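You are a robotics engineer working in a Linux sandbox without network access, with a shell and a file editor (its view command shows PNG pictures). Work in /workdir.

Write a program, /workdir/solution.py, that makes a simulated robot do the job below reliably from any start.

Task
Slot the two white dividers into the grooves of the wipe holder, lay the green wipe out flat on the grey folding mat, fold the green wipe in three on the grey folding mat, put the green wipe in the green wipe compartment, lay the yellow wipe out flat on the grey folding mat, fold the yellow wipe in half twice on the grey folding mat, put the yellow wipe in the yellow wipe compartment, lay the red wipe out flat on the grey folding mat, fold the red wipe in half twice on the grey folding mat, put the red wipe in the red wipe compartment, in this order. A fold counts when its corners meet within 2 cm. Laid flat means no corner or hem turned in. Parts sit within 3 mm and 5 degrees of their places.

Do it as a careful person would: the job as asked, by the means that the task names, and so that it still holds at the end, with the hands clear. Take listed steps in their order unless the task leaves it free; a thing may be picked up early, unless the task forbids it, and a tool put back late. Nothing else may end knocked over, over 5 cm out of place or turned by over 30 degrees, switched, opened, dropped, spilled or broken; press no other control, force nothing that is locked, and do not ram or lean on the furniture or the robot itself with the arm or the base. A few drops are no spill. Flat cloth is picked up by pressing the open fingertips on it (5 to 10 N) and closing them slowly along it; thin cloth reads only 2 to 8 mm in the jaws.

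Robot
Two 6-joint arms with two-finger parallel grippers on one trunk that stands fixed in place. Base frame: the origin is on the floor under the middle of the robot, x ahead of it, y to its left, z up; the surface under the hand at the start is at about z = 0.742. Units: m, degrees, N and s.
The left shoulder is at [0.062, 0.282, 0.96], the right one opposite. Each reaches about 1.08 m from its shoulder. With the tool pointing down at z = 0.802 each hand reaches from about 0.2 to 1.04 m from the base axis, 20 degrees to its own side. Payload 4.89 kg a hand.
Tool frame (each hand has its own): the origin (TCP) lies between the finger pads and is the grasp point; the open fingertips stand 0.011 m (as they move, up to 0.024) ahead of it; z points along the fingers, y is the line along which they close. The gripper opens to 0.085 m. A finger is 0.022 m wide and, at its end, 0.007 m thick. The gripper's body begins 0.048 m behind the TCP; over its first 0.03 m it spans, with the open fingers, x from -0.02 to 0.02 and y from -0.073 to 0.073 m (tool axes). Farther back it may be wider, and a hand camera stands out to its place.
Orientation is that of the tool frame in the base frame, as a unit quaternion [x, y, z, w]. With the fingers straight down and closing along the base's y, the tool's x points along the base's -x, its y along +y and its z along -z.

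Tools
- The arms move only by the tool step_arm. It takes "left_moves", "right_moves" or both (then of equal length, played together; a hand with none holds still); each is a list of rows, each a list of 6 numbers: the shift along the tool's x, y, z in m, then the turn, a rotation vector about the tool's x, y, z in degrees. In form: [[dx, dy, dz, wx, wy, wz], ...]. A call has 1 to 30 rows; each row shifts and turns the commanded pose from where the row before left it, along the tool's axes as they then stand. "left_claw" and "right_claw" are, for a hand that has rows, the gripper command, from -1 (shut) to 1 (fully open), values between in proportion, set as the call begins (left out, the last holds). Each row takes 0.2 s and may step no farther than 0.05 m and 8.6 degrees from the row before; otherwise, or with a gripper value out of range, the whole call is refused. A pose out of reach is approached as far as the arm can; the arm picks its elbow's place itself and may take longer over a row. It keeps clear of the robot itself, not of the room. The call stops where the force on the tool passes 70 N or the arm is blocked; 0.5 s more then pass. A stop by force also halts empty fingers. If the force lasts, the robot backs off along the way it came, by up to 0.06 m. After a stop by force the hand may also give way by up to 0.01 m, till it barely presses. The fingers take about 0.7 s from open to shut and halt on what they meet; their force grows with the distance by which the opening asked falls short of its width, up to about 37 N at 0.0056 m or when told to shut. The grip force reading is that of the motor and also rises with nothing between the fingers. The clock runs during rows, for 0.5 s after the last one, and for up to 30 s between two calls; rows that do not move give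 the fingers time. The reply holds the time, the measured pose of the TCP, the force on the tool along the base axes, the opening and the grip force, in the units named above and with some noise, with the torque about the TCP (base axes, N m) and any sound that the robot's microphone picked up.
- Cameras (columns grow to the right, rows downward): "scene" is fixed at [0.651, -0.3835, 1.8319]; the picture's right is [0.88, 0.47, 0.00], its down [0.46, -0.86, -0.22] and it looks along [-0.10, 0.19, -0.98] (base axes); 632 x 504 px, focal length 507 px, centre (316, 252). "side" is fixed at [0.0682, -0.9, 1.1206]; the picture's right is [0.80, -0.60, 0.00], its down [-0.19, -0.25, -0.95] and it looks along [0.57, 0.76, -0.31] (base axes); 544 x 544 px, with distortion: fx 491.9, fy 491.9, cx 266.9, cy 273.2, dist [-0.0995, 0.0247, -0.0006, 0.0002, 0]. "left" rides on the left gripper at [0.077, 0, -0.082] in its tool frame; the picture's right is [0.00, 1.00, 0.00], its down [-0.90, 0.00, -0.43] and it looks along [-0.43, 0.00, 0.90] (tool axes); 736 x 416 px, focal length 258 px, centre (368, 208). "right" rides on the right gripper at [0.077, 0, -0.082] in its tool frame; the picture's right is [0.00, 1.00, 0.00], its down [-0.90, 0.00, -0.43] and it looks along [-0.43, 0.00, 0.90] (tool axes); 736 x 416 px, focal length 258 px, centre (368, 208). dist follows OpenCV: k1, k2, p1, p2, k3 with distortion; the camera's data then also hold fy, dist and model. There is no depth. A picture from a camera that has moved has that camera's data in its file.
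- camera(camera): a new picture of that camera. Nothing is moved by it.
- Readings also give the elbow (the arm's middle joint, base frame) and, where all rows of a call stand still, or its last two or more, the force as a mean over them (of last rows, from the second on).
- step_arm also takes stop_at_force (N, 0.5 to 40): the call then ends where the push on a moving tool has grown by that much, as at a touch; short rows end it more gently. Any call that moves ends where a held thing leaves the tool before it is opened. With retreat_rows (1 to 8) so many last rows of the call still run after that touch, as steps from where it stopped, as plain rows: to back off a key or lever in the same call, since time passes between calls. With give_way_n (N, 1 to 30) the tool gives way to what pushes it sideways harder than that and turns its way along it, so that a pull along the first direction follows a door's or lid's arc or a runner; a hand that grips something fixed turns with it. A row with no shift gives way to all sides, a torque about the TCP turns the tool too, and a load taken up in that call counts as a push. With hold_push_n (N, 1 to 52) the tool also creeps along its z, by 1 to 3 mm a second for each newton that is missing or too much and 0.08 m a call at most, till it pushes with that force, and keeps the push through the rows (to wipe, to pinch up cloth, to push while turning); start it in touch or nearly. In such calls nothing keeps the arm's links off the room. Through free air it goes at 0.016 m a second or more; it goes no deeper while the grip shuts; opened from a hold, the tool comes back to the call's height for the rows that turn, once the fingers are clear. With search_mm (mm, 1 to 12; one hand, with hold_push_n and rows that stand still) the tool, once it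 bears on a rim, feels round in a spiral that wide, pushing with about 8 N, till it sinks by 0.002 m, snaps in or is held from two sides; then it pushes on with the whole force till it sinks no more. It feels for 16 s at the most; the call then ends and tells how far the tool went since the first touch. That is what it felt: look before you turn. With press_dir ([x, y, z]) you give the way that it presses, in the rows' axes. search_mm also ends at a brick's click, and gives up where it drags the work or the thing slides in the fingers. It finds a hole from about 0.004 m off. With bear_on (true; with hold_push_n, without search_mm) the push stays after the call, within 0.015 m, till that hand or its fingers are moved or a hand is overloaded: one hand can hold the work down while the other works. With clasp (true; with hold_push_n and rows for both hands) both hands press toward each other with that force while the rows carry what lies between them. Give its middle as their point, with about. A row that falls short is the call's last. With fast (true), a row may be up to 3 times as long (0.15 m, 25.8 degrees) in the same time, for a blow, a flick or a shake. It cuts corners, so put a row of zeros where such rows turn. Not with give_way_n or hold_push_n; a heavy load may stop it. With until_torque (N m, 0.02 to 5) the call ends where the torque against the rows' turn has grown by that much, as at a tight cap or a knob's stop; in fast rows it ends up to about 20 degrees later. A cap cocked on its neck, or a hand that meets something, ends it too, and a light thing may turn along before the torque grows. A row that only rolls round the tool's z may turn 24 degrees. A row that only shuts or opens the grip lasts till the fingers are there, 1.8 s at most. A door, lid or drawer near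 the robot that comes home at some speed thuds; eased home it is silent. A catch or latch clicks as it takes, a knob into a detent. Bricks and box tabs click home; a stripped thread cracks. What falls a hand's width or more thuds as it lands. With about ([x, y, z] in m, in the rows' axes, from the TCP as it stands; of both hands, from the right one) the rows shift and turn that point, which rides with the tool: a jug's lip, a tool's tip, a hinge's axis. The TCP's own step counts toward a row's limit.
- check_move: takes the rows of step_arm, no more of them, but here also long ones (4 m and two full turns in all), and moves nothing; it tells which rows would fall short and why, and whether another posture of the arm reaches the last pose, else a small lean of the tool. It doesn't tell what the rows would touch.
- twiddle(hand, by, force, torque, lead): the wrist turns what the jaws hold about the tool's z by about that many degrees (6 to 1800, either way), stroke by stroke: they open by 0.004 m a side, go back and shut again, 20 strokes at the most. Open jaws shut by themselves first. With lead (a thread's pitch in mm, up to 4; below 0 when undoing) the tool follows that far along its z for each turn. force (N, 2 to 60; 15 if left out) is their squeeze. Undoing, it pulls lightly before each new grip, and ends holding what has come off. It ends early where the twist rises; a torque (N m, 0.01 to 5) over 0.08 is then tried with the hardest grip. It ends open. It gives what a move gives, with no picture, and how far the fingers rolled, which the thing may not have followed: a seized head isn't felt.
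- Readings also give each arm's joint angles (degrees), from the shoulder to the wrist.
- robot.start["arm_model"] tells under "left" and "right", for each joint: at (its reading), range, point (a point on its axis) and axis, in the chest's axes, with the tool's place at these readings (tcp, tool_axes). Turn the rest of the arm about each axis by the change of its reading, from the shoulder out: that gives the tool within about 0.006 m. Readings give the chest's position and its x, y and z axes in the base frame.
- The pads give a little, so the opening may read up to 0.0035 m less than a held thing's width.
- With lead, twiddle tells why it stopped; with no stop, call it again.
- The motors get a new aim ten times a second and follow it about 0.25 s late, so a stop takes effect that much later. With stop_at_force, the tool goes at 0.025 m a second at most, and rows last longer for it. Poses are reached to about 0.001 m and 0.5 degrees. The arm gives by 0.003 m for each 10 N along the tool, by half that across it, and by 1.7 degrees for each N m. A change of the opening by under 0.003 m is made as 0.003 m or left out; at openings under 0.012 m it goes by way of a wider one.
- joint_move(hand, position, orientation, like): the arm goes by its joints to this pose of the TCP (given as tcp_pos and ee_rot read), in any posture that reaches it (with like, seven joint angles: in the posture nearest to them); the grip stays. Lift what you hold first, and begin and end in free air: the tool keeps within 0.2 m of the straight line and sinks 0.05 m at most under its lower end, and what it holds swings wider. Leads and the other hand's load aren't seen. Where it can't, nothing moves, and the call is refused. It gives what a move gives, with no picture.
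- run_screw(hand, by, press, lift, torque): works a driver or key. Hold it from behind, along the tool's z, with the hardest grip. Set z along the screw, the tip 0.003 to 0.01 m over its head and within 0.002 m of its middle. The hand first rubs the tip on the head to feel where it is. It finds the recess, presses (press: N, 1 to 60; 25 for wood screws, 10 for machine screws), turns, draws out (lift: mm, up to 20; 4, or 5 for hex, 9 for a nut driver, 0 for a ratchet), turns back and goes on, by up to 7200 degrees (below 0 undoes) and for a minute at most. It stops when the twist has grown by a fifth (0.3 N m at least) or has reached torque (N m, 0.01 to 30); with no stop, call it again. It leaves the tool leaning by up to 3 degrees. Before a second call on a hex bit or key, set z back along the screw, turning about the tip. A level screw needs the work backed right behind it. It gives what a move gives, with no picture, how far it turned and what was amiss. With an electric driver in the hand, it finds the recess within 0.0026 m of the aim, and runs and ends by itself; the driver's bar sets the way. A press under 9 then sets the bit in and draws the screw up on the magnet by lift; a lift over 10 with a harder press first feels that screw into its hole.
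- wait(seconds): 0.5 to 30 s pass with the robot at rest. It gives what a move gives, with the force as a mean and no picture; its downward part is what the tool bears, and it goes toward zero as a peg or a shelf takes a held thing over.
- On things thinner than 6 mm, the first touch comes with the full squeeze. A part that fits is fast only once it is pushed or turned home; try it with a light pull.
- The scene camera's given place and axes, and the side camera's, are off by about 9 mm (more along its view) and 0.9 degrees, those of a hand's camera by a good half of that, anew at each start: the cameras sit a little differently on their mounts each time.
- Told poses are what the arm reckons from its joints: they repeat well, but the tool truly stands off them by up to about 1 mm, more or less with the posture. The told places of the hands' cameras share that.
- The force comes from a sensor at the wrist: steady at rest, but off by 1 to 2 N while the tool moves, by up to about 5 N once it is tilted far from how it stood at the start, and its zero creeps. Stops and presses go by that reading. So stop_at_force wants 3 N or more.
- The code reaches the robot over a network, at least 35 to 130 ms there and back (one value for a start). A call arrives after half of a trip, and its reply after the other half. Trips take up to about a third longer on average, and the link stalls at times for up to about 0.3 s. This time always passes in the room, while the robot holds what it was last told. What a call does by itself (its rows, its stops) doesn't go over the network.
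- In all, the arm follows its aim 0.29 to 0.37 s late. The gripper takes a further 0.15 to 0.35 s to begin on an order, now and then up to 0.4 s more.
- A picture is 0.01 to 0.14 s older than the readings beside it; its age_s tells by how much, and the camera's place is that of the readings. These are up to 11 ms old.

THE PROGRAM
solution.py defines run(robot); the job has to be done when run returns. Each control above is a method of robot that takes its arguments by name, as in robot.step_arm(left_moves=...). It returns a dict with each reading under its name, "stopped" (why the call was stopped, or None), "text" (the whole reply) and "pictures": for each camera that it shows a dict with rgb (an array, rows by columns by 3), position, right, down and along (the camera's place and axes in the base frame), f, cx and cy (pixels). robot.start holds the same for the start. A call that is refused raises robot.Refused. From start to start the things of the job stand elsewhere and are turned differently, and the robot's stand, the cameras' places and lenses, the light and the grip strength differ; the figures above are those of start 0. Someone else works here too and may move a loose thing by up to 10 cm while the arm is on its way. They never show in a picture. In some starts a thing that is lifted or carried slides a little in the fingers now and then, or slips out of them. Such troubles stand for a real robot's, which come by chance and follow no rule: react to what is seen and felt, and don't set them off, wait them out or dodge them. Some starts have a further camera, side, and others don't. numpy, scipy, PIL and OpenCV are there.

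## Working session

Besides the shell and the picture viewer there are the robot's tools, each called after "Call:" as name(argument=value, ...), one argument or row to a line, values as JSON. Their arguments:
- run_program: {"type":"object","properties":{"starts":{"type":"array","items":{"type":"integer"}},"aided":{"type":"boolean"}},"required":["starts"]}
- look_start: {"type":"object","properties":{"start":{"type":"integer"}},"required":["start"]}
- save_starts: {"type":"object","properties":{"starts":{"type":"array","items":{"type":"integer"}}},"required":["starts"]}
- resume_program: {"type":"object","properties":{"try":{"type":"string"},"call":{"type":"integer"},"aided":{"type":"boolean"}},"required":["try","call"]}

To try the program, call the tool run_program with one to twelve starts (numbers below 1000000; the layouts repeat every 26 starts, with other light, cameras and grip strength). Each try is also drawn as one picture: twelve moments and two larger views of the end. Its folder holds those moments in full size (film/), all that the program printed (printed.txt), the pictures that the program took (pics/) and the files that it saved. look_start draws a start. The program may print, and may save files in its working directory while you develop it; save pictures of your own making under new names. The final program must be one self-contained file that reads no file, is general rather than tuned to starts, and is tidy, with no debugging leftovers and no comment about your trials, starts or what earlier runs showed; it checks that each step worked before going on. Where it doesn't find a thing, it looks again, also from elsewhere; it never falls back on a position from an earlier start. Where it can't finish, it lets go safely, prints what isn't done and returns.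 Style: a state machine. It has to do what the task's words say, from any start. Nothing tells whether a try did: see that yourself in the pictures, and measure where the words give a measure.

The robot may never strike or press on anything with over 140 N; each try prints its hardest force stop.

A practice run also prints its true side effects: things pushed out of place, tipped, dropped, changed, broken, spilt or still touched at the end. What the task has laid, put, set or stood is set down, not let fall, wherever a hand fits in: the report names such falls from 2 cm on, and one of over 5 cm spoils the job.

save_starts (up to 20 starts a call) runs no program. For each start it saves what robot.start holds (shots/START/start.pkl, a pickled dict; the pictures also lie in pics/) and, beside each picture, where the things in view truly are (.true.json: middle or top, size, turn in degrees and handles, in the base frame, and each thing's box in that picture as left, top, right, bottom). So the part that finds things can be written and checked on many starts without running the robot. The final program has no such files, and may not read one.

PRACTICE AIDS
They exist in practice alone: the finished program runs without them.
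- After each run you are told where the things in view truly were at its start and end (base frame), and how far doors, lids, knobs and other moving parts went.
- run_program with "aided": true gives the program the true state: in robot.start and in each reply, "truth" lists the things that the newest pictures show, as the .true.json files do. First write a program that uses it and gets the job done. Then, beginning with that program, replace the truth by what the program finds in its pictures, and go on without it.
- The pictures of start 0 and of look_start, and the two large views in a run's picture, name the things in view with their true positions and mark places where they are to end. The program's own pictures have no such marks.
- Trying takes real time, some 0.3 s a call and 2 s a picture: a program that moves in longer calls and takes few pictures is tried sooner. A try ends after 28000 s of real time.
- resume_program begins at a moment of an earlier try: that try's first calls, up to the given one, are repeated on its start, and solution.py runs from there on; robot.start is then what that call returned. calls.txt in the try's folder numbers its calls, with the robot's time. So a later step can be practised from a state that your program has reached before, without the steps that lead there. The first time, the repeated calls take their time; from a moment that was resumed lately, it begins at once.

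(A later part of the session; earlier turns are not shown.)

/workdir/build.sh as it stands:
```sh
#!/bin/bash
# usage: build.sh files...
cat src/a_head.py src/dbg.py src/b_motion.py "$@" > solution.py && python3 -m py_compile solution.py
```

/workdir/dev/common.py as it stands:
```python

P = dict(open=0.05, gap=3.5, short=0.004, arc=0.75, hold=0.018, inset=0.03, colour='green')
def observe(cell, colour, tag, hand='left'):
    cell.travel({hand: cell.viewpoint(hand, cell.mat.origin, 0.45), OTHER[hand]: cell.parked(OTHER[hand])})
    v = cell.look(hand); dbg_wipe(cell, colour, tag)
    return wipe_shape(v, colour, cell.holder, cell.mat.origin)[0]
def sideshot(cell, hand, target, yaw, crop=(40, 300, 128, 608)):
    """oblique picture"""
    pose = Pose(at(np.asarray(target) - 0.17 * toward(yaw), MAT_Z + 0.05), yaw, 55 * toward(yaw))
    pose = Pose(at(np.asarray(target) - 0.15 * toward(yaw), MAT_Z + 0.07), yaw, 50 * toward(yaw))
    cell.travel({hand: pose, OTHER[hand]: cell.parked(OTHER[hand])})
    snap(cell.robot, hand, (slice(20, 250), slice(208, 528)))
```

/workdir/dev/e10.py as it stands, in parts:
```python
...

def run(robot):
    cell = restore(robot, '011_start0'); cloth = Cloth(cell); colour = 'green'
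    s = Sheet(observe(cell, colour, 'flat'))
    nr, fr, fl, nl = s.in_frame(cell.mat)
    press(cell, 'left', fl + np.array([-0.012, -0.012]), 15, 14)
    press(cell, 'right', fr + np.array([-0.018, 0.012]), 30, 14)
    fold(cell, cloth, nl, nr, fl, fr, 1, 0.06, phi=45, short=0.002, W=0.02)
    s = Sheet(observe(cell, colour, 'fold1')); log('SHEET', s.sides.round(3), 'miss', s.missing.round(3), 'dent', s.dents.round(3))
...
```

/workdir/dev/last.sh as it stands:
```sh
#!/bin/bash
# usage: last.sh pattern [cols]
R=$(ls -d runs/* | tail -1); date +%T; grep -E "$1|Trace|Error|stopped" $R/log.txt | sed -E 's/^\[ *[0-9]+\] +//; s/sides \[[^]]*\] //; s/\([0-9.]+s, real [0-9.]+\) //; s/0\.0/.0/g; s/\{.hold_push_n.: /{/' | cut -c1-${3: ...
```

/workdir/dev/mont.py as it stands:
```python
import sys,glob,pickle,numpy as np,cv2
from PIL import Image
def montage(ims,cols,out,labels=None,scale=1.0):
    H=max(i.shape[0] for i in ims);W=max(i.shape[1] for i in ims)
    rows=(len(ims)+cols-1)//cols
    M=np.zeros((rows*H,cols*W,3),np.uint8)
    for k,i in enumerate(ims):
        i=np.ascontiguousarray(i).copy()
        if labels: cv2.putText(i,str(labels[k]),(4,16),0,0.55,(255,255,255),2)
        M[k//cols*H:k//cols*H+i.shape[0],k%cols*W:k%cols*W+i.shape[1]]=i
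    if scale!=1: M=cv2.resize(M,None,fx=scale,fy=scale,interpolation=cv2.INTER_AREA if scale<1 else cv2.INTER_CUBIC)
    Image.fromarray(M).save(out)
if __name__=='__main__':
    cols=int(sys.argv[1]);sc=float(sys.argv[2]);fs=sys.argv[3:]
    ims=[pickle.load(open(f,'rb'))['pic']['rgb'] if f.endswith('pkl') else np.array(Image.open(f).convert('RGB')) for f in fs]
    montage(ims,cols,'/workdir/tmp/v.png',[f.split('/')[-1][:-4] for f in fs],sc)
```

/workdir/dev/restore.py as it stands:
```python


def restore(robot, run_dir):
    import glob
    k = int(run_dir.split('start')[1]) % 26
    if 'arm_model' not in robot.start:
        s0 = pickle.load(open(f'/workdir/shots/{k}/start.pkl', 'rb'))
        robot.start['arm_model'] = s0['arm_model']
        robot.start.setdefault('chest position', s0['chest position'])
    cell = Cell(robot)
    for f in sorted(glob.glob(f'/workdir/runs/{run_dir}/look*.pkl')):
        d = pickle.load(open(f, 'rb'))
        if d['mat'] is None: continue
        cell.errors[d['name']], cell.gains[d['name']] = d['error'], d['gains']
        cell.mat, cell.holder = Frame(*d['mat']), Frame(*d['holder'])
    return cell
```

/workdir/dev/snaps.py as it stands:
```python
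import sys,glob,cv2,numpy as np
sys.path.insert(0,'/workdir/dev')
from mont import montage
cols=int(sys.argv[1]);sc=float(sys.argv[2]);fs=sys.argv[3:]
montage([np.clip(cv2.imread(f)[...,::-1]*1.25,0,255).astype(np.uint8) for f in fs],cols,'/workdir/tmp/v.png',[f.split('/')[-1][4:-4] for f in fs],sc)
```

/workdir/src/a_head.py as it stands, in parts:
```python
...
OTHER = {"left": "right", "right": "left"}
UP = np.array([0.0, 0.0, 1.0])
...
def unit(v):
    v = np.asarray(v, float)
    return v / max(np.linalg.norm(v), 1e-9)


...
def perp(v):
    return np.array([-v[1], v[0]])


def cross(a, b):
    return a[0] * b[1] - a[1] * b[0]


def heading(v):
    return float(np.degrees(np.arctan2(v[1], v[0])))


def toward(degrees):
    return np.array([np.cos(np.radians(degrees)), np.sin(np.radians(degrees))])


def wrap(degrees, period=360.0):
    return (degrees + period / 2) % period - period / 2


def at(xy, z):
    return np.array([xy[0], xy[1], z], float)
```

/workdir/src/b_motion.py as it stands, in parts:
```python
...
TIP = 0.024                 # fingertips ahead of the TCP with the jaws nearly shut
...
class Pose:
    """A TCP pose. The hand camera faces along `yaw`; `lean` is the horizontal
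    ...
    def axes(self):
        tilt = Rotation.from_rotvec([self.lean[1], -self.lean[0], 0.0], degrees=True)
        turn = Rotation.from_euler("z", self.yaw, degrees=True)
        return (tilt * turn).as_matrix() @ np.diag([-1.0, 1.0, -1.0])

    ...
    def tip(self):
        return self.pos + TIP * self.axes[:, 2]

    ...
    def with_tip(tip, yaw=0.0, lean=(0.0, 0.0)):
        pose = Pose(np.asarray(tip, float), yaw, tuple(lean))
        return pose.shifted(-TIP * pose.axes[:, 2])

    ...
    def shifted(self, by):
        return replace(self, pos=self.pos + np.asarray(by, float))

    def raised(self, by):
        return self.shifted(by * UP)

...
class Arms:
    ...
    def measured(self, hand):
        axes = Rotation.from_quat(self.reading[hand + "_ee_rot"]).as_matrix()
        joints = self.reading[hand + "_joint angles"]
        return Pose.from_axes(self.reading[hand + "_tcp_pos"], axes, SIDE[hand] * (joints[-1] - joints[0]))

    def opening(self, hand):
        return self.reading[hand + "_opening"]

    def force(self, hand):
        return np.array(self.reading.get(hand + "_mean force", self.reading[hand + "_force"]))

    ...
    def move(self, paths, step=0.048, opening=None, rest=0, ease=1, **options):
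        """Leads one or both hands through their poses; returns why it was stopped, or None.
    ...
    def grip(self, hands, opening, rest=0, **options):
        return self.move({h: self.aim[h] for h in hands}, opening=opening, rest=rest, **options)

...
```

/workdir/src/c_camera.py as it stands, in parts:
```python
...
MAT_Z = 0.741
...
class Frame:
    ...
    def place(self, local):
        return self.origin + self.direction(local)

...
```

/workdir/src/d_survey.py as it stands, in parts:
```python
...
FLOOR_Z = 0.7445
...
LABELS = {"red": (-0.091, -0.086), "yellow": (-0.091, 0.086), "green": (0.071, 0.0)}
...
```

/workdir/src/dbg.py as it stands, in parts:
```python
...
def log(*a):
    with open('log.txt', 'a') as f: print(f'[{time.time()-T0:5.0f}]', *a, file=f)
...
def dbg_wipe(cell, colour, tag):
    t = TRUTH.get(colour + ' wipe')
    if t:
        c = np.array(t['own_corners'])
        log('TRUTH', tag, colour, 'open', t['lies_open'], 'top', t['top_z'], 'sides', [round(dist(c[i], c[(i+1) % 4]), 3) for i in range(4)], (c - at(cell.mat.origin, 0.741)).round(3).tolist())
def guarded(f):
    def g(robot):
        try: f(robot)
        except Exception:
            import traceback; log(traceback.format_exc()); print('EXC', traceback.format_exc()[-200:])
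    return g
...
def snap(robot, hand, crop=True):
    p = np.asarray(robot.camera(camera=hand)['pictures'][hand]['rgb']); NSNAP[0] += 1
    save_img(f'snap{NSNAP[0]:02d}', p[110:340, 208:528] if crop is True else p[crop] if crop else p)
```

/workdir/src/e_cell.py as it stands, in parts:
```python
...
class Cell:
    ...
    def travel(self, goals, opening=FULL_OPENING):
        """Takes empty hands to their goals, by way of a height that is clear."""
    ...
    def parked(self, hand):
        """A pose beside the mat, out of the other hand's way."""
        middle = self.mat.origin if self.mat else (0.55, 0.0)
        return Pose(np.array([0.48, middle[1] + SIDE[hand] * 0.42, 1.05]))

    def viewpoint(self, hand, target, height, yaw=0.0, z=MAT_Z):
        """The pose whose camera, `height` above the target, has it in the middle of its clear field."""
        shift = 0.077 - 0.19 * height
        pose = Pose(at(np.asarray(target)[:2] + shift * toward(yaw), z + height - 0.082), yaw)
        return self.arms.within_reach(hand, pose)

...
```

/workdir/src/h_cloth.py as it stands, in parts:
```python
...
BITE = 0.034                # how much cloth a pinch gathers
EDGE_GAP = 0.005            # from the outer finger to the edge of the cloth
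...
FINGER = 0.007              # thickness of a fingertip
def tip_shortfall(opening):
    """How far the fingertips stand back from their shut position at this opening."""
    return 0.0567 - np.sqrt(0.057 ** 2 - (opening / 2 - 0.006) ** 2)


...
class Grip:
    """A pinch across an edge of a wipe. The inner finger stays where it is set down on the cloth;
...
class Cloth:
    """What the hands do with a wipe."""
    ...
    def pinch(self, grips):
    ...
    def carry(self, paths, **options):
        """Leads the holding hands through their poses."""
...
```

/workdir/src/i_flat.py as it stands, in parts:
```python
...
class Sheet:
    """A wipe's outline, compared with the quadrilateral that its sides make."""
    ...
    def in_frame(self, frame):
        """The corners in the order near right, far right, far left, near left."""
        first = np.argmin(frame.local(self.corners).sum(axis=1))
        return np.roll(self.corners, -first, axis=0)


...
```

```bash
cd /workdir && dev/last.sh 'TRUTH|SHEET|limit' 4 200
```

```text
15:16:54
TRUTH flat green open 0.95 top 0.756 [[0.137, -0.124, .012], [-0.128, -0.122, .011], [-0.138, 0.148, .001], [0.136, 0.142, .009]]
TRUTH pressed green open 0.96 top 0.755 [[0.137, -0.124, .012], [-0.128, -0.122, .011], [-0.138, 0.148, .001], [0.137, 0.142, .001]]
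TRUTH lifted green open 0.95 top 0.756 [[0.137, -0.124, .012], [-0.128, -0.122, .011], [-0.138, 0.148, .001], [0.136, 0.142, .007]]
TRUTH pressed green open 0.96 top 0.756 [[0.143, -0.124, .001], [-0.128, -0.122, .011], [-0.138, 0.148, .001], [0.136, 0.142, .007]]
TRUTH lifted green open 0.96 top 0.756 [[0.139, -0.124, .011], [-0.128, -0.122, .011], [-0.138, 0.148, .001], [0.136, 0.142, .007]]
t=137.7 l [0.4179, .0915, 0.7686] e5 F[-5.5, 7.3, 16.2] o.0112 r [0.4193, -.0787, 0.7682] e6 F[0.4, 2.1, 2.5] o.0104 {7.0} stopped in row 1 (left hand): the force on the tool passed its limit at 70 N 
TRUTH pinched green open 0.89 top 0.756 [[0.13, -0.129, .012], [-0.131, -0.11, .012], [-0.138, 0.134, .008], [0.133, 0.144, .008]]
TRUTH carried green open 0.49 top 0.769 [[0.131, -0.129, .012], [0.1, -0.111, .028], [0.119, 0.122, .02], [0.133, 0.144, .008]]
TRUTH opened green open 0.48 top 0.767 [[0.134, -0.128, .012], [0.119, -0.114, .022], [0.128, 0.13, .005], [0.137, 0.145, .009]]
TRUTH left green open 0.48 top 0.759 [[0.134, -0.128, .012], [0.127, -0.114, .006], [0.132, 0.14, .008], [0.14, 0.144, .006]]
TRUTH fold1 green open 0.48 top 0.759 [[0.134, -0.128, .012], [0.127, -0.114, .006], [0.132, 0.14, .008], [0.14, 0.144, .006]]
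SHEET [0.138 0.275 0.137 0.285] miss [ .006 -.002 -.001  .005] dent [.001 .002 .001 .002]
```

View /workdir/tmp/v.png

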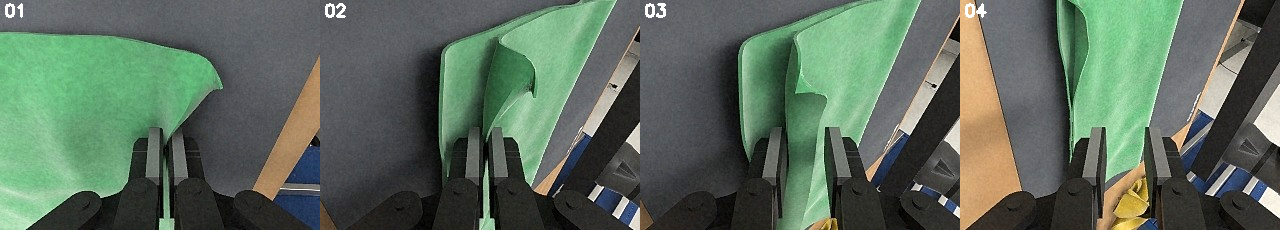

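```bash
cd /workdir && grep -B5 -A2 "passed its limit" runs/014_start0/log.txt | cut -c8-330; grep -h -B4 "passed its limit" runs/0{0,1}*_start*/log.txt | grep -c "passed its"; grep -h "passed its limit" runs/0{0,1}*_start*/log.txt | cut -c8-250
```

```text
   t=131.0 (0.8s, real 0.6) l [0.4821, 0.4164, 1.05] e0 F[0.1, -0.6, -0.1] o0.0 r [0.6567, -0.1197, 0.8596] e0 F[-0.1, 0.8, 0.1] o0.0 {'fast': True}  ['stops so far: 1, the hardest at 70 N']
   t=132.9 (1.9s, real 1.2) l [0.4085, 0.0925, 0.8128] e1 F[1.3, 0.7, -0.3] o0.0387 r [0.4114, -0.0799, 0.8114] e1 F[0.0, 2.5, 0.4] o0.0387 {'fast': True}  ['stops so far: 1, the hardest at 70 N']
   t=134.0 (1.1s, real 0.9) l [0.4084, 0.0923, 0.7706] e1 F[0.5, 0.1, 1.1] o0.0387 r [0.4122, -0.0803, 0.7692] e1 F[0.6, 2.1, 1.3] o0.0387   ['stops so far: 1, the hardest at 70 N']
   t=135.2 (1.2s, real 1.7) l [0.409, 0.0912, 0.7672] e3 F[-0.3, 5.1, 8.4] o0.0393 r [0.4123, -0.08, 0.7671] e3 F[-1.9, -2.5, 9.0] o0.0395 {'hold_push_n': 7.0}  ['stops so far: 1, the hardest at 70 N']
   t=136.7 (1.5s, real 2.5) l [0.4141, 0.0911, 0.7683] e3 F[-3.4, 2.1, 10.3] o0.0244 r [0.4178, -0.079, 0.7681] e3 F[-5.4, -0.4, 8.7] o0.0252 {'hold_push_n': 7.0}  ['stops so far: 1, the hardest at 70 N']
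   t=137.7 (1.0s, real 2.2) l [0.4179, 0.0915, 0.7686] e5 F[-5.5, 7.3, 16.2] o0.0112 r [0.4193, -0.0787, 0.7682] e6 F[0.4, 2.1, 2.5] o0.0104 {'hold_push_n': 7.0} stopped in row 1 (left hand): the force on the tool passed its limit at 70 N (the readings are from after the  ['stops so far: 2, the hardest at 70 N']
   t=139.2 (1.5s, real 3.1) l [0.424, 0.0911, 0.7686] e5 F[0.3, 0.3, 1.4] o0.0023 r [0.4252, -0.0787, 0.7681] e1 F[-3.9, -1.6, 10.5] o0.0023 {'hold_push_n': 7.0}  ['stops so far: 2, the hardest at 70 N']
 TRUTH pinched green open 0.89 top 0.756 sides [0.262, 0.244, 0.271, 0.273] [[0.13, -0.129, 0.012], [-0.131, -0.11, 0.012], [-0.138, 0.134, 0.008], [0.133, 0.144, 0.008]]
6
   t=129.7 (1.4s, real 2.1) l [0.4969, 0.0011, 0.7782] e7 F[0.6, 0.5, -0.4] o0.0283 r [0.641, -0.184, 0.804] e33 F[2.8, 0.7, 4.8] o0.0299  stopped in row 2 (right hand): the force on the tool passed its limit at 80 N (the readings are from aft
   t=75.8 (1.3s, real 5.8) l [0.6173, 0.1624, 0.7691] e13 F[-1.6, 1.6, 6.8] o0.0025 r [0.4975, -0.1083, 0.7678] e12 F[0.3, 0.5, 1.4] o0.0  stopped in row 2 (right hand): the force on the tool passed its limit at 70 N (the readings are from aft
   t=136.0 (1.0s, real 0.6) l [0.635, -0.0925, 0.8036] e33 F[0.2, -0.1, -0.4] o0.0284 r [0.7656, -0.2826, 0.8045] e34 F[-2.8, -0.1, 4.2] o0.0284  stopped in row 2 (right hand): the force on the tool passed its limit at 70 N (the readings are f
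   t=128.8 (1.3s, real 4.8) l [0.6218, 0.2331, 0.7667] e11 F[-0.2, -1.1, 3.3] o0.0036 r [0.4553, -0.0044, 0.7674] e11 F[0.3, -0.5, 2.1] o0.0  stopped in row 2 (right hand): the force on the tool passed its limit at 70 N (the readings are from 
   t=90.0 (1.2s, real 3.2) l [0.4612, 0.0983, 0.769] e4 F[-0.2, 0.6, 0.4] o0.0117 r [0.4799, -0.0503, 0.7688] e5 F[-1.3, 2.5, 0.6] o0.0112 {'hold_push_n': 7.0} stopped in row 1 (left hand): the force on the tool passed its limit at 70 N (the r
   t=137.7 (1.0s, real 2.2) l [0.4179, 0.0915, 0.7686] e5 F[-5.5, 7.3, 16.2] o0.0112 r [0.4193, -0.0787, 0.7682] e6 F[0.4, 2.1, 2.5] o0.0104 {'hold_push_n': 7.0} stopped in row 1 (left hand): the force on the tool passed its limit at 70 N (the
```

```bash
cd /workdir && python3 - <<'EOF'
s=open('dev/e10.py').read()
i=s.index('def run(robot):')
s=s[:i]+'''def stow(cell, cloth, hand, s, edge, inward, aside, comp, way, layers):
    arms = cell.arms
    yaw = wrap(heading(inward) + 90, 180)
    g = Grip(edge, inward, yaw, layers)
    cloth.pinch({hand: g}); dbg_wipe(cell, 'green', 'pinched'); snap(cell.robot, hand); log('opening', arms.opening(hand))
    yaw2 = yaw + wrap(heading(way) - heading(-inward))
    L = 0.14; R = L - BITE
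    end = comp + (L / 2 - BITE) * way + aside
    pivot = end - R * way
    cloth.carry({hand: [Pose.with_tip(at(arms.aim[hand].tip[:2] - 0.03 * inward, MAT_Z + 0.08), yaw), Pose.with_tip(at(arms.aim[hand].tip[:2] - 0.06 * inward, MAT_Z + 0.17), yaw), Pose.with_tip(at(pivot, FLOOR_Z + R + 0.05), yaw2)]}, step=0.03, ease=3)
    dbg_wipe(cell, 'green', 'hanging'); snap(cell.robot, hand)
    path = [Pose.with_tip(at(pivot + R * np.sin(a) * way, FLOOR_Z + 0.007 + R * np.cos(a)), yaw2) for a in np.linspace(0, np.pi / 2, 6)]
    cloth.carry({hand: path}, step=0.02)
    dbg_wipe(cell, 'green', 'laid'); snap(cell.robot, hand)
    arms.move({hand: arms.aim[hand].shifted(at(0.012 * way, 0))}, opening=0.04, rest=1)
    dbg_wipe(cell, 'green', 'opened'); snap(cell.robot, hand)
    arms.move({hand: arms.aim[hand].raised(0.08)}, step=0.02)
    dbg_wipe(cell, 'green', 'left'); snap(cell.robot, hand)
    cell.travel({hand: cell.viewpoint(hand, comp, 0.25)}); snap(cell.robot, hand, (slice(20, 250), slice(208, 528)))

def run(robot):
    cell = restore(robot, '011_start0'); cloth = Cloth(cell); colour = 'green'
    s = Sheet(observe(cell, colour, 'fold2'))
    nr, fr, fl, nl = s.in_frame(cell.mat)
    comp = cell.holder.place(LABELS['yellow']); log('comp', comp - cell.mat.origin)
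    if MODE == 'A': stow(cell, cloth, 'right', s, (nr + fr) / 2, perp(unit(fr - nr)), np.zeros(2), comp, toward(-90), 4)
    else: stow(cell, cloth, 'right', s, (nl + fl) / 2 + np.array([0.015, 0]), -perp(unit(fl - nl)), np.array([0.015, 0]), comp, toward(90), 4)
MODE = 'A'
run = guarded(run)
'''
open('dev/e10.py','w').write(s)
EOF
./build.sh src/[c-i]_*.py dev/restore.py dev/common.py dev/e10.py; tail -7 runs/013_start0/calls.txt
```

```text
99 153.4 s step_arm
100 153.4 s camera
101 155.5 s step_arm
102 155.5 s camera
103 156.4 s step_arm
104 158.6 s step_arm
105 158.6 s camera
```

Call:
resume_program(
  try="013_start0",
  call=100,
  aided=true,
)

```text
start 0: the program ran to its end; ended at 177 s after 20 calls; force stops 0; side effects: none; picture: runs/015_start0/film.png
truly, at the start (base frame, m): white divider middle [0.751, -0.365, 0.78], turned -90.0 degrees; white divider middle [0.795, -0.365, 0.78], turned -90.0 degrees; green wipe middle [0.797, 0.071, 0.754], its own corners [[0.825, 0.111, 0.741], [0.758, 0.168, 0.753], [0.774, -0.025, 0.741], [0.88, 0.017, 0.743]], 29% lying open; grey folding mat top [0.538, -0.005, 0.741], turned -90.0 degrees; green wipe compartment top [0.644, -0.373, 0.744], turned -90.0 degrees; yellow wipe middle [0.503, 0.321, 0.756], its own corners [[0.481, 0.269, 0.741], [0.549, 0.222, 0.754], [0.501, 0.393, 0.744], [0.45, 0.409, 0.741]], 35% lying open; yellow wipe compartment top [0.482, -0.287, 0.744], turned -90.0 degrees; red wipe middle [0.726, 0.407, 0.757], its own corners [[0.687, 0.435, 0.741], [0.633, 0.367, 0.76], [0.809, 0.396, 0.741], [0.765, 0.482, 0.743]], 26% lying open; red wipe compartment top [0.482, -0.459, 0.744], turned -90.0 degrees
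truly, at the end (base frame, m): white divider middle [0.751, -0.365, 0.78], turned -90.0 degrees; white divider middle [0.795, -0.365, 0.78], turned -90.0 degrees; green wipe middle [0.487, -0.279, 0.75], its own corners [[0.574, -0.252, 0.746], [0.562, -0.239, 0.758], [0.562, -0.222, 0.75], [0.549, -0.217, 0.745]], 27% lying open; grey folding mat top [0.538, -0.005, 0.741], turned -90.0 degrees; green wipe compartment top [0.644, -0.373, 0.744], turned -90.0 degrees; yellow wipe middle [0.503, 0.321, 0.756], its own corners [[0.481, 0.269, 0.741], [0.549, 0.222, 0.754], [0.501, 0.393, 0.744], [0.45, 0.409, 0.741]], 35% lying open; yellow wipe compartment top [0.482, -0.287, 0.744], turned -90.0 degrees; red wipe middle [0.726, 0.407, 0.757], its own corners [[0.687, 0.435, 0.741], [0.633, 0.367, 0.76], [0.809, 0.396, 0.741], [0.765, 0.482, 0.743]], 26% lying open; red wipe compartment top [0.482, -0.459, 0.744], turned -90.0 degrees
```

```bash
cd /workdir && dev/last.sh 'TRUTH|SHEET|limit|comp|opening' 3 200; cp tmp/v.png tmp/a.png; sed -i "s/^MODE = 'A'/MODE = 'B'/" solution.py
```

```text
15:20:36
TRUTH fold2 green open 0.27 top 0.765 [[0.137, 0.138, .01], [0.125, 0.141, .023], [0.131, 0.152, .013], [0.138, 0.143, .001]]
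comp [-.0559 -0.2826]
TRUTH pinched green open 0.23 top 0.771 [[0.144, 0.13, .005], [0.13, 0.141, .02], [0.132, 0.15, .012], [0.138, 0.143, .001]]
opening .0036
TRUTH hanging green open 0.11 top 0.915 [[.029, -0.209, .076], [.024, -0.194, .063], [.022, -0.196, .047], [.008, -0.192, .038]]
TRUTH laid green open 0.24 top 0.783 [[.037, -0.249, .004], [.026, -0.235, .017], [.025, -0.217, .008], [.012, -0.212, .004]]
TRUTH opened green open 0.27 top 0.769 [[.037, -0.247, .005], [.025, -0.234, .018], [.025, -0.216, .009], [.012, -0.212, .004]]
TRUTH left green open 0.27 top 0.766 [[.037, -0.247, .005], [.025, -0.234, .017], [.025, -0.217, .009], [.012, -0.212, .004]]
```

Call:
resume_program(
  try="013_start0",
  call=100,
  aided=true,
)

```text
start 0: the program ran to its end; ended at 180 s after 20 calls; force stops 0; side effects: none; picture: runs/016_start0/film.png
truly, at the start (base frame, m): white divider middle [0.751, -0.365, 0.78], turned -90.0 degrees; white divider middle [0.795, -0.365, 0.78], turned -90.0 degrees; green wipe middle [0.797, 0.071, 0.754], its own corners [[0.825, 0.111, 0.741], [0.758, 0.168, 0.753], [0.774, -0.025, 0.741], [0.88, 0.017, 0.743]], 29% lying open; grey folding mat top [0.538, -0.005, 0.741], turned -90.0 degrees; green wipe compartment top [0.644, -0.373, 0.744], turned -90.0 degrees; yellow wipe middle [0.503, 0.321, 0.756], its own corners [[0.481, 0.269, 0.741], [0.549, 0.222, 0.754], [0.501, 0.393, 0.744], [0.45, 0.409, 0.741]], 35% lying open; yellow wipe compartment top [0.482, -0.287, 0.744], turned -90.0 degrees; red wipe middle [0.726, 0.407, 0.757], its own corners [[0.687, 0.435, 0.741], [0.633, 0.367, 0.76], [0.809, 0.396, 0.741], [0.765, 0.482, 0.743]], 26% lying open; red wipe compartment top [0.482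, -0.459, 0.744], turned -90.0 degrees
truly, at the end (base frame, m): white divider middle [0.751, -0.365, 0.78], turned -90.0 degrees; white divider middle [0.795, -0.365, 0.78], turned -90.0 degrees; green wipe middle [0.484, -0.292, 0.753], its own corners [[0.557, -0.24, 0.752], [0.547, -0.229, 0.763], [0.538, -0.217, 0.753], [0.553, -0.308, 0.747]], 26% lying open; grey folding mat top [0.538, -0.005, 0.741], turned -90.0 degrees; green wipe compartment top [0.644, -0.373, 0.744], turned -90.0 degrees; yellow wipe middle [0.503, 0.321, 0.756], its own corners [[0.481, 0.269, 0.741], [0.549, 0.222, 0.754], [0.501, 0.393, 0.744], [0.45, 0.409, 0.741]], 35% lying open; yellow wipe compartment top [0.482, -0.287, 0.744], turned -90.0 degrees; red wipe middle [0.726, 0.407, 0.757], its own corners [[0.687, 0.435, 0.741], [0.633, 0.367, 0.76], [0.809, 0.396, 0.741], [0.765, 0.482, 0.743]], 26% lying open; red wipe compartment top [0.482, -0.459, 0.744], turned -90.0 degrees
```

```bash
cd /workdir && dev/last.sh 'TRUTH|SHEET|limit|comp|opening' 3 200; python3 -c "
import cv2,numpy as np
cv2.imwrite('tmp/v.png',np.vstack([cv2.imread('tmp/a.png'),cv2.imread('tmp/v.png')]))"
```

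```text
15:22:22
TRUTH fold2 green open 0.27 top 0.765 [[0.137, 0.138, .01], [0.125, 0.141, .023], [0.131, 0.152, .013], [0.138, 0.143, .001]]
comp [-.0559 -0.2826]
TRUTH pinched green open 0.25 top 0.775 [[0.137, 0.133, .015], [0.128, 0.126, .029], [0.114, 0.135, .028], [0.134, 0.144, .007]]
opening .0036
TRUTH hanging green open 0.12 top 0.929 [[.009, -0.344, 0.166], [.006, -0.348, 0.172], [-.012, -0.341, 0.18], [.01, -0.301, .004]]
TRUTH laid green open 0.23 top 0.78 [[.012, -0.245, .031], [.009, -0.24, .031], [-.011, -0.236, .033], [.016, -0.303, .008]]
TRUTH opened green open 0.25 top 0.77 [[.016, -0.239, .023], [.01, -0.226, .022], [.0, -0.214, .013], [.016, -0.304, .007]]
TRUTH left green open 0.26 top 0.769 [[.02, -0.235, .011], [.01, -0.224, .022], [.001, -0.212, .012], [.016, -0.303, .006]]
```

View /workdir/tmp/v.png

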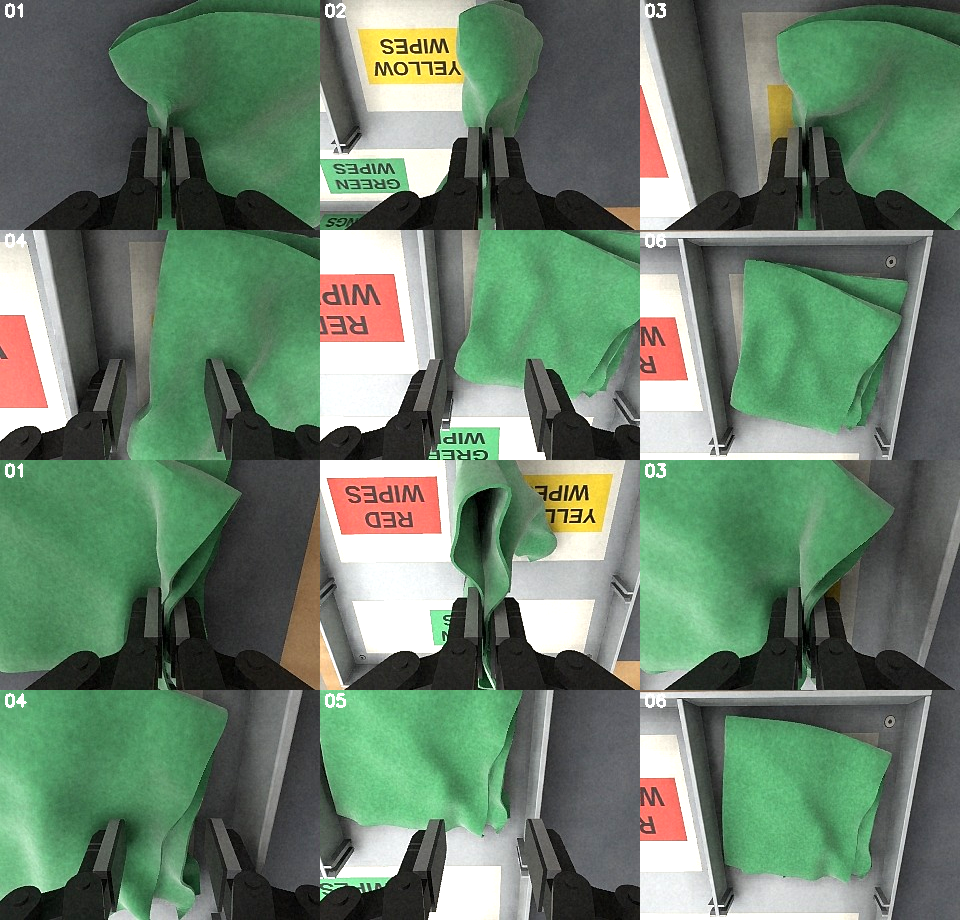

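```bash
cd /workdir && cat >> dev/common.py <<'EOF'
def contact(arms, hand, inward, tag):
    F = arms.force(hand); T = np.array(arms.reading[hand + '_torque']); n = at(inward, 0); ax = np.cross(n, UP)
    # torque about ax = s*Fz + 0.024*Fs
    s = (T @ ax - 0.024 * (F @ n)) / max(F[2], 0.5)
    m = arms.measured(hand); w = arms.opening(hand); tip = m.pos + (TIP + tip_shortfall(w) * -1) * m.axes[:, 2]
    tilt = np.radians(np.array(m.lean) @ inward)
    log('CONTACT', tag, f'w {1000*w:.1f} F {F[2]:.1f} Fs {F@n:.1f} s {1000*s:.0f} tilt {np.degrees(tilt):.1f} outer z {1000*(tip[2]-MAT_Z-(w/2+0.007)*np.sin(tilt)):.1f} inner z {1000*(tip[2]-MAT_Z+w/2*np.sin(tilt)):.1f}')
def xpose(anchor, inward, yaw, w, drop, w_tilt=None):
    tilt = np.arcsin(drop / ((w if w_tilt is None else w_tilt) + FINGER))
    inner = at(anchor, MAT_Z + (w + FINGER) * np.sin(tilt))
    tip = inner - w / 2 * at(inward * np.cos(tilt), np.sin(tilt))
    p = Pose.with_tip(tip, yaw, np.degrees(tilt) * inward)
    return p.shifted(tip_shortfall(w) * p.axes[:, 2])
def xpinch(cell, hand, edge, inward, yaw, drop, widths, push=7.0, bite=BITE):
    arms = cell.arms; anchor = edge + bite * inward; w = bite + EDGE_GAP
    pose = xpose(anchor, inward, yaw, w, drop)
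    cell.travel({hand: pose.raised(0.045), OTHER[hand]: cell.parked(OTHER[hand])}, opening=w)
    arms.move({hand: pose.raised(0.003)}, step=0.022)
    arms.grip([hand], None, rest=3, hold_push_n=push); contact(arms, hand, inward, 'down')
    for w in widths:
        new = xpose(anchor, inward, yaw, max(w, 0.006), drop)
        goal = replace(new, pos=new.pos + (arms.aim[hand].pos[2] - pose.pos[2]) * UP); pose = new
        arms.move({hand: goal}, opening=w, rest=1, hold_push_n=push); contact(arms, hand, inward, 'step')
    arms.grip([hand], 0.0)
EOF
python3 - <<'EOF'
s=open('dev/e10.py').read()
s=s.replace("cloth.pinch({hand: g}); dbg_wipe(cell, 'green', 'pinched'); snap(cell.robot, hand); log('opening'","xpinch(cell, hand, edge, inward, yaw, 0.0045, [0.031, 0.023, 0.016, 0.012, 0.0]); dbg_wipe(cell, 'green', 'pinched'); snap(cell.robot, hand); log('opening'")
open('dev/e10.py','w').write(s)
EOF
./build.sh src/[c-i]_*.py dev/restore.py dev/common.py dev/e10.py; grep -n "def tip_shortfall" -A3 src/h_cloth.py; python3 -c "
import numpy as np
for w in (0,0.012,0.039,0.085): print(w, 0.0567 - np.sqrt(0.057 ** 2 - (w / 2 - 0.006) ** 2))"
```

```text
12:def tip_shortfall(opening):
13-    """How far the fingertips stand back from their shut position at this opening."""
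14-    return 0.0567 - np.sqrt(0.057 ** 2 - (opening / 2 - 0.006) ** 2)
15-
0 1.6669116926444627e-05
0.012 -0.00030000000000000165
0.039 0.0013217551740758032
0.085 0.012919296488064516
```

Call:
resume_program(
  try="013_start0",
  call=100,
  aided=true,
)

```text
start 0: the program ran to its end; ended at 181 s after 22 calls; force stops 0; side effects: none; picture: runs/017_start0/film.png
truly, at the start (base frame, m): white divider middle [0.751, -0.365, 0.78], turned -90.0 degrees; white divider middle [0.795, -0.365, 0.78], turned -90.0 degrees; green wipe middle [0.797, 0.071, 0.754], its own corners [[0.825, 0.111, 0.741], [0.758, 0.168, 0.753], [0.774, -0.025, 0.741], [0.88, 0.017, 0.743]], 29% lying open; grey folding mat top [0.538, -0.005, 0.741], turned -90.0 degrees; green wipe compartment top [0.644, -0.373, 0.744], turned -90.0 degrees; yellow wipe middle [0.503, 0.321, 0.756], its own corners [[0.481, 0.269, 0.741], [0.549, 0.222, 0.754], [0.501, 0.393, 0.744], [0.45, 0.409, 0.741]], 35% lying open; yellow wipe compartment top [0.482, -0.287, 0.744], turned -90.0 degrees; red wipe middle [0.726, 0.407, 0.757], its own corners [[0.687, 0.435, 0.741], [0.633, 0.367, 0.76], [0.809, 0.396, 0.741], [0.765, 0.482, 0.743]], 26% lying open; red wipe compartment top [0.482, -0.459, 0.744], turned -90.0 degrees
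truly, at the end (base frame, m): white divider middle [0.751, -0.365, 0.78], turned -90.0 degrees; white divider middle [0.795, -0.365, 0.78], turned -90.0 degrees; green wipe middle [0.485, -0.288, 0.749], its own corners [[0.561, -0.243, 0.748], [0.546, -0.23, 0.759], [0.558, -0.23, 0.753], [0.551, -0.226, 0.745]], 26% lying open; grey folding mat top [0.538, -0.005, 0.741], turned -90.0 degrees; green wipe compartment top [0.644, -0.373, 0.744], turned -90.0 degrees; yellow wipe middle [0.503, 0.321, 0.756], its own corners [[0.481, 0.269, 0.741], [0.549, 0.222, 0.754], [0.501, 0.393, 0.744], [0.45, 0.409, 0.741]], 35% lying open; yellow wipe compartment top [0.482, -0.287, 0.744], turned -90.0 degrees; red wipe middle [0.726, 0.407, 0.757], its own corners [[0.687, 0.435, 0.741], [0.633, 0.367, 0.76], [0.809, 0.396, 0.741], [0.765, 0.482, 0.743]], 26% lying open; red wipe compartment top [0.482, -0.459, 0.744], turned -90.0 degrees
```

```bash
cd /workdir && dev/last.sh 'TRUTH|SHEET|limit|CONTACT|opening' 6 200
```

```text
15:26:37
TRUTH fold2 green open 0.27 top 0.765 [[0.137, 0.138, .01], [0.125, 0.141, .023], [0.131, 0.152, .013], [0.138, 0.143, .001]]
CONTACT down w 39.5 F 6.0 Fs 0.2 s -56 tilt 5.5 outer z 0.1 inner z 4.6
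CONTACT step w 31.2 F 7.4 Fs -3.4 s -36 tilt 6.5 outer z 0.4 inner z 4.7
CONTACT step w 21.6 F 4.7 Fs 0.4 s -51 tilt 9.2 outer z 0.2 inner z 4.7
CONTACT step w 13.3 F 6.7 Fs 2.2 s -17 tilt 11.6 outer z 0.4 inner z 4.4
CONTACT step w 12.7 F 7.7 Fs -0.3 s -37 tilt 13.4 outer z -.0 inner z 4.5
CONTACT step w 8.1 F 6.5 Fs -0.4 s -61 tilt 19.9 outer z -0.1 inner z 5.1
TRUTH pinched green open 0.23 top 0.765 [[0.142, 0.129, .004], [0.127, 0.139, .022], [0.132, 0.149, .013], [0.138, 0.143, .001]]
opening .0081
TRUTH hanging green open .09 top 0.918 [[.02, -0.208, .072], [.008, -0.198, .055], [.013, -0.209, .047], [.008, -0.218, .041]]
TRUTH laid green open 0.23 top 0.778 [[.026, -0.233, .008], [.011, -0.22, .018], [.022, -0.221, .012], [.017, -0.217, .004]]
TRUTH opened green open 0.26 top 0.765 [[.024, -0.238, .007], [.009, -0.225, .018], [.021, -0.225, .012], [.014, -0.221, .004]]
TRUTH left green open 0.26 top 0.765 [[.024, -0.238, .007], [.009, -0.225, .018], [.021, -0.225, .012], [.014, -0.221, .004]]
```

```bash
cd /workdir && sed -i "s/^MODE = 'A'/MODE = 'B'/; s/np.array(\[0.015, 0\])/np.array([0.035, 0])/g" solution.py
```

```text
(no output)
```

Call:
resume_program(
  try="013_start0",
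  call=100,
  aided=true,
)

```text
start 0: the program ran to its end; ended at 183 s after 22 calls; force stops 0; side effects: none; picture: runs/018_start0/film.png
truly, at the start (base frame, m): white divider middle [0.751, -0.365, 0.78], turned -90.0 degrees; white divider middle [0.795, -0.365, 0.78], turned -90.0 degrees; green wipe middle [0.797, 0.071, 0.754], its own corners [[0.825, 0.111, 0.741], [0.758, 0.168, 0.753], [0.774, -0.025, 0.741], [0.88, 0.017, 0.743]], 29% lying open; grey folding mat top [0.538, -0.005, 0.741], turned -90.0 degrees; green wipe compartment top [0.644, -0.373, 0.744], turned -90.0 degrees; yellow wipe middle [0.503, 0.321, 0.756], its own corners [[0.481, 0.269, 0.741], [0.549, 0.222, 0.754], [0.501, 0.393, 0.744], [0.45, 0.409, 0.741]], 35% lying open; yellow wipe compartment top [0.482, -0.287, 0.744], turned -90.0 degrees; red wipe middle [0.726, 0.407, 0.757], its own corners [[0.687, 0.435, 0.741], [0.633, 0.367, 0.76], [0.809, 0.396, 0.741], [0.765, 0.482, 0.743]], 26% lying open; red wipe compartment top [0.482, -0.459, 0.744], turned -90.0 degrees
truly, at the end (base frame, m): white divider middle [0.751, -0.365, 0.78], turned -90.0 degrees; white divider middle [0.795, -0.365, 0.78], turned -90.0 degrees; green wipe middle [0.5, -0.296, 0.752], its own corners [[0.551, -0.23, 0.753], [0.538, -0.225, 0.755], [0.548, -0.222, 0.745], [0.574, -0.288, 0.752]], 26% lying open; grey folding mat top [0.538, -0.005, 0.741], turned -90.0 degrees; green wipe compartment top [0.644, -0.373, 0.744], turned -90.0 degrees; yellow wipe middle [0.503, 0.321, 0.756], its own corners [[0.481, 0.269, 0.741], [0.549, 0.222, 0.754], [0.501, 0.393, 0.744], [0.45, 0.409, 0.741]], 35% lying open; yellow wipe compartment top [0.482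, -0.287, 0.744], turned -90.0 degrees; red wipe middle [0.726, 0.407, 0.757], its own corners [[0.687, 0.435, 0.741], [0.633, 0.367, 0.76], [0.809, 0.396, 0.741], [0.765, 0.482, 0.743]], 26% lying open; red wipe compartment top [0.482, -0.459, 0.744], turned -90.0 degrees
```

```bash
cd /workdir && dev/last.sh 'TRUTH|SHEET|limit|CONTACT|opening' 3 200; cp tmp/v.png tmp/b.png; python3 dev/snaps.py 3 1 runs/017_start0/snap*;  python3 -c "
import cv2,numpy as np
cv2.imwrite('tmp/v.png',np.vstack([cv2.imread('tmp/v.png'),cv2.imread('tmp/b.png')]))"
```

```text
15:28:48
TRUTH fold2 green open 0.27 top 0.765 [[0.137, 0.138, .01], [0.125, 0.141, .023], [0.131, 0.152, .013], [0.138, 0.143, .001]]
CONTACT down w 39.5 F 4.3 Fs .0 s -35 tilt 5.4 outer z 0.2 inner z 4.5
CONTACT step w 31.7 F 4.4 Fs -2.3 s -20 tilt 6.4 outer z 0.4 inner z 4.8
CONTACT step w 23.1 F 6.4 Fs -3.4 s -19 tilt 8.4 outer z 0.1 inner z 4.5
CONTACT step w 14.3 F 6.9 Fs -3.6 s -19 tilt 11.4 outer z 0.3 inner z 4.5
CONTACT step w 11.7 F 5.1 Fs -3.6 s -1 tilt 13.7 outer z -.0 inner z 4.4
CONTACT step w 4.4 F 8.2 Fs -0.6 s -27 tilt 20.4 outer z 1.4 inner z 5.4
TRUTH pinched green open 0.25 top 0.765 [[0.139, 0.132, .021], [0.125, 0.13, .022], [0.123, 0.137, .014], [0.137, 0.134, .001]]
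opening .0044
TRUTH hanging green open 0.17 top 0.917 [[.014, -0.351, 0.173], [.001, -0.353, 0.175], [.0, -0.344, 0.169], [.035, -0.256, .017]]
TRUTH laid green open 0.24 top 0.774 [[.012, -0.243, .033], [.0, -0.245, .029], [-.003, -0.236, .024], [.037, -0.283, .011]]
TRUTH opened green open 0.26 top 0.767 [[.013, -0.226, .012], [.001, -0.222, .014], [.011, -0.218, .004], [.037, -0.284, .011]]
TRUTH left green open 0.26 top 0.767 [[.014, -0.225, .012], [.001, -0.22, .014], [.011, -0.217, .004], [.037, -0.283, .011]]
```

View /workdir/tmp/v.png

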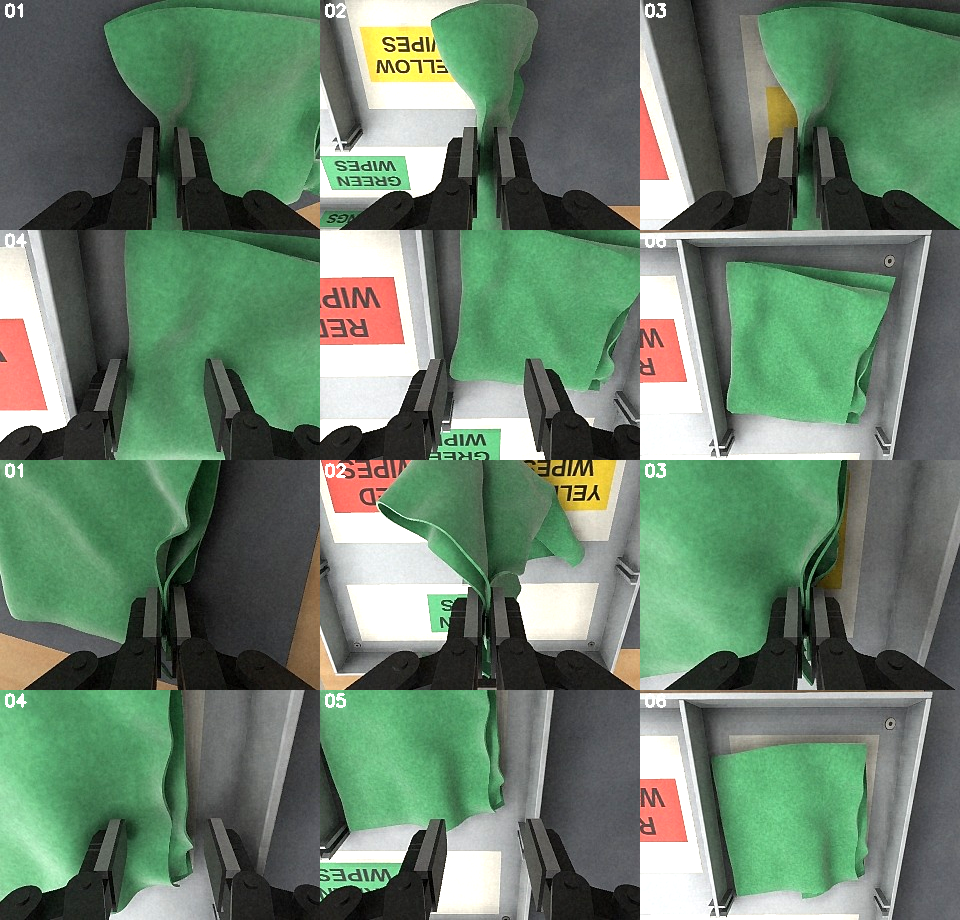

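```bash
cd /workdir && sed -i "s/yaw, 0.0045, \[/yaw, 0.0035, [/; s/s, (nr + fr) \/ 2, perp(unit(fr - nr)), np.zeros(2)/s, (nr + fr) \/ 2 + np.array([0.025, 0]), perp(unit(fr - nr)), np.array([0.025, 0])/" dev/e10.py && ./build.sh src/[c-i]_*.py dev/restore.py dev/common.py dev/e10.py
```

```text
(no output)
```

Call:
resume_program(
  try="013_start0",
  call=100,
  aided=true,
)

```text
start 0: the program ran to its end; ended at 180 s after 22 calls; force stops 0; side effects: none; picture: runs/019_start0/film.png
truly, at the start (base frame, m): white divider middle [0.751, -0.365, 0.78], turned -90.0 degrees; white divider middle [0.795, -0.365, 0.78], turned -90.0 degrees; green wipe middle [0.797, 0.071, 0.754], its own corners [[0.825, 0.111, 0.741], [0.758, 0.168, 0.753], [0.774, -0.025, 0.741], [0.88, 0.017, 0.743]], 29% lying open; grey folding mat top [0.538, -0.005, 0.741], turned -90.0 degrees; green wipe compartment top [0.644, -0.373, 0.744], turned -90.0 degrees; yellow wipe middle [0.503, 0.321, 0.756], its own corners [[0.481, 0.269, 0.741], [0.549, 0.222, 0.754], [0.501, 0.393, 0.744], [0.45, 0.409, 0.741]], 35% lying open; yellow wipe compartment top [0.482, -0.287, 0.744], turned -90.0 degrees; red wipe middle [0.726, 0.407, 0.757], its own corners [[0.687, 0.435, 0.741], [0.633, 0.367, 0.76], [0.809, 0.396, 0.741], [0.765, 0.482, 0.743]], 26% lying open; red wipe compartment top [0.482, -0.459, 0.744], turned -90.0 degrees
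truly, at the end (base frame, m): white divider middle [0.751, -0.365, 0.78], turned -90.0 degrees; white divider middle [0.795, -0.365, 0.78], turned -90.0 degrees; green wipe middle [0.496, -0.28, 0.75], its own corners [[0.577, -0.247, 0.747], [0.567, -0.239, 0.761], [0.573, -0.224, 0.754], [0.57, -0.226, 0.745]], 26% lying open; grey folding mat top [0.538, -0.005, 0.741], turned -90.0 degrees; green wipe compartment top [0.644, -0.373, 0.744], turned -90.0 degrees; yellow wipe middle [0.503, 0.321, 0.756], its own corners [[0.481, 0.269, 0.741], [0.549, 0.222, 0.754], [0.501, 0.393, 0.744], [0.45, 0.409, 0.741]], 35% lying open; yellow wipe compartment top [0.482, -0.287, 0.744], turned -90.0 degrees; red wipe middle [0.726, 0.407, 0.757], its own corners [[0.687, 0.435, 0.741], [0.633, 0.367, 0.76], [0.809, 0.396, 0.741], [0.765, 0.482, 0.743]], 26% lying open; red wipe compartment top [0.482, -0.459, 0.744], turned -90.0 degrees
```

```bash
cd /workdir && dev/last.sh 'TRUTH|SHEET|limit|CONTACT|opening' 6 200
```

```text
15:30:50
TRUTH fold2 green open 0.27 top 0.765 [[0.137, 0.138, .01], [0.125, 0.141, .023], [0.131, 0.152, .013], [0.138, 0.143, .001]]
CONTACT down w 39.5 F 6.0 Fs 0.6 s -45 tilt 4.4 outer z 0.1 inner z 3.6
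CONTACT step w 31.2 F 7.0 Fs -3.0 s -25 tilt 5.0 outer z 0.3 inner z 3.7
CONTACT step w 20.3 F 5.0 Fs -1.2 s -32 tilt 7.0 outer z 0.3 inner z 3.7
CONTACT step w 14.0 F 7.3 Fs -1.5 s -32 tilt 8.7 outer z 0.3 inner z 3.5
CONTACT step w 11.7 F 6.9 Fs -3.3 s -42 tilt 10.7 outer z 0.3 inner z 3.8
CONTACT step w 3.1 F 4.9 Fs 0.8 s -62 tilt 16.0 outer z 1.1 inner z 3.8
TRUTH pinched green open 0.23 top 0.761 [[0.147, 0.13, .005], [0.134, 0.138, .019], [0.137, 0.147, .01], [0.138, 0.143, .001]]
opening .0031
TRUTH hanging green open 0.1 top 0.916 [[.041, -0.201, .083], [.033, -0.19, .071], [.042, -0.191, .053], [.039, -0.202, .049]]
TRUTH laid green open 0.24 top 0.769 [[.04, -0.242, .005], [.03, -0.233, .02], [.036, -0.218, .013], [.033, -0.22, .004]]
TRUTH opened green open 0.25 top 0.77 [[.04, -0.242, .005], [.03, -0.233, .02], [.035, -0.219, .013], [.033, -0.221, .004]]
TRUTH left green open 0.26 top 0.771 [[.04, -0.242, .006], [.03, -0.234, .02], [.036, -0.219, .013], [.033, -0.221, .004]]
```

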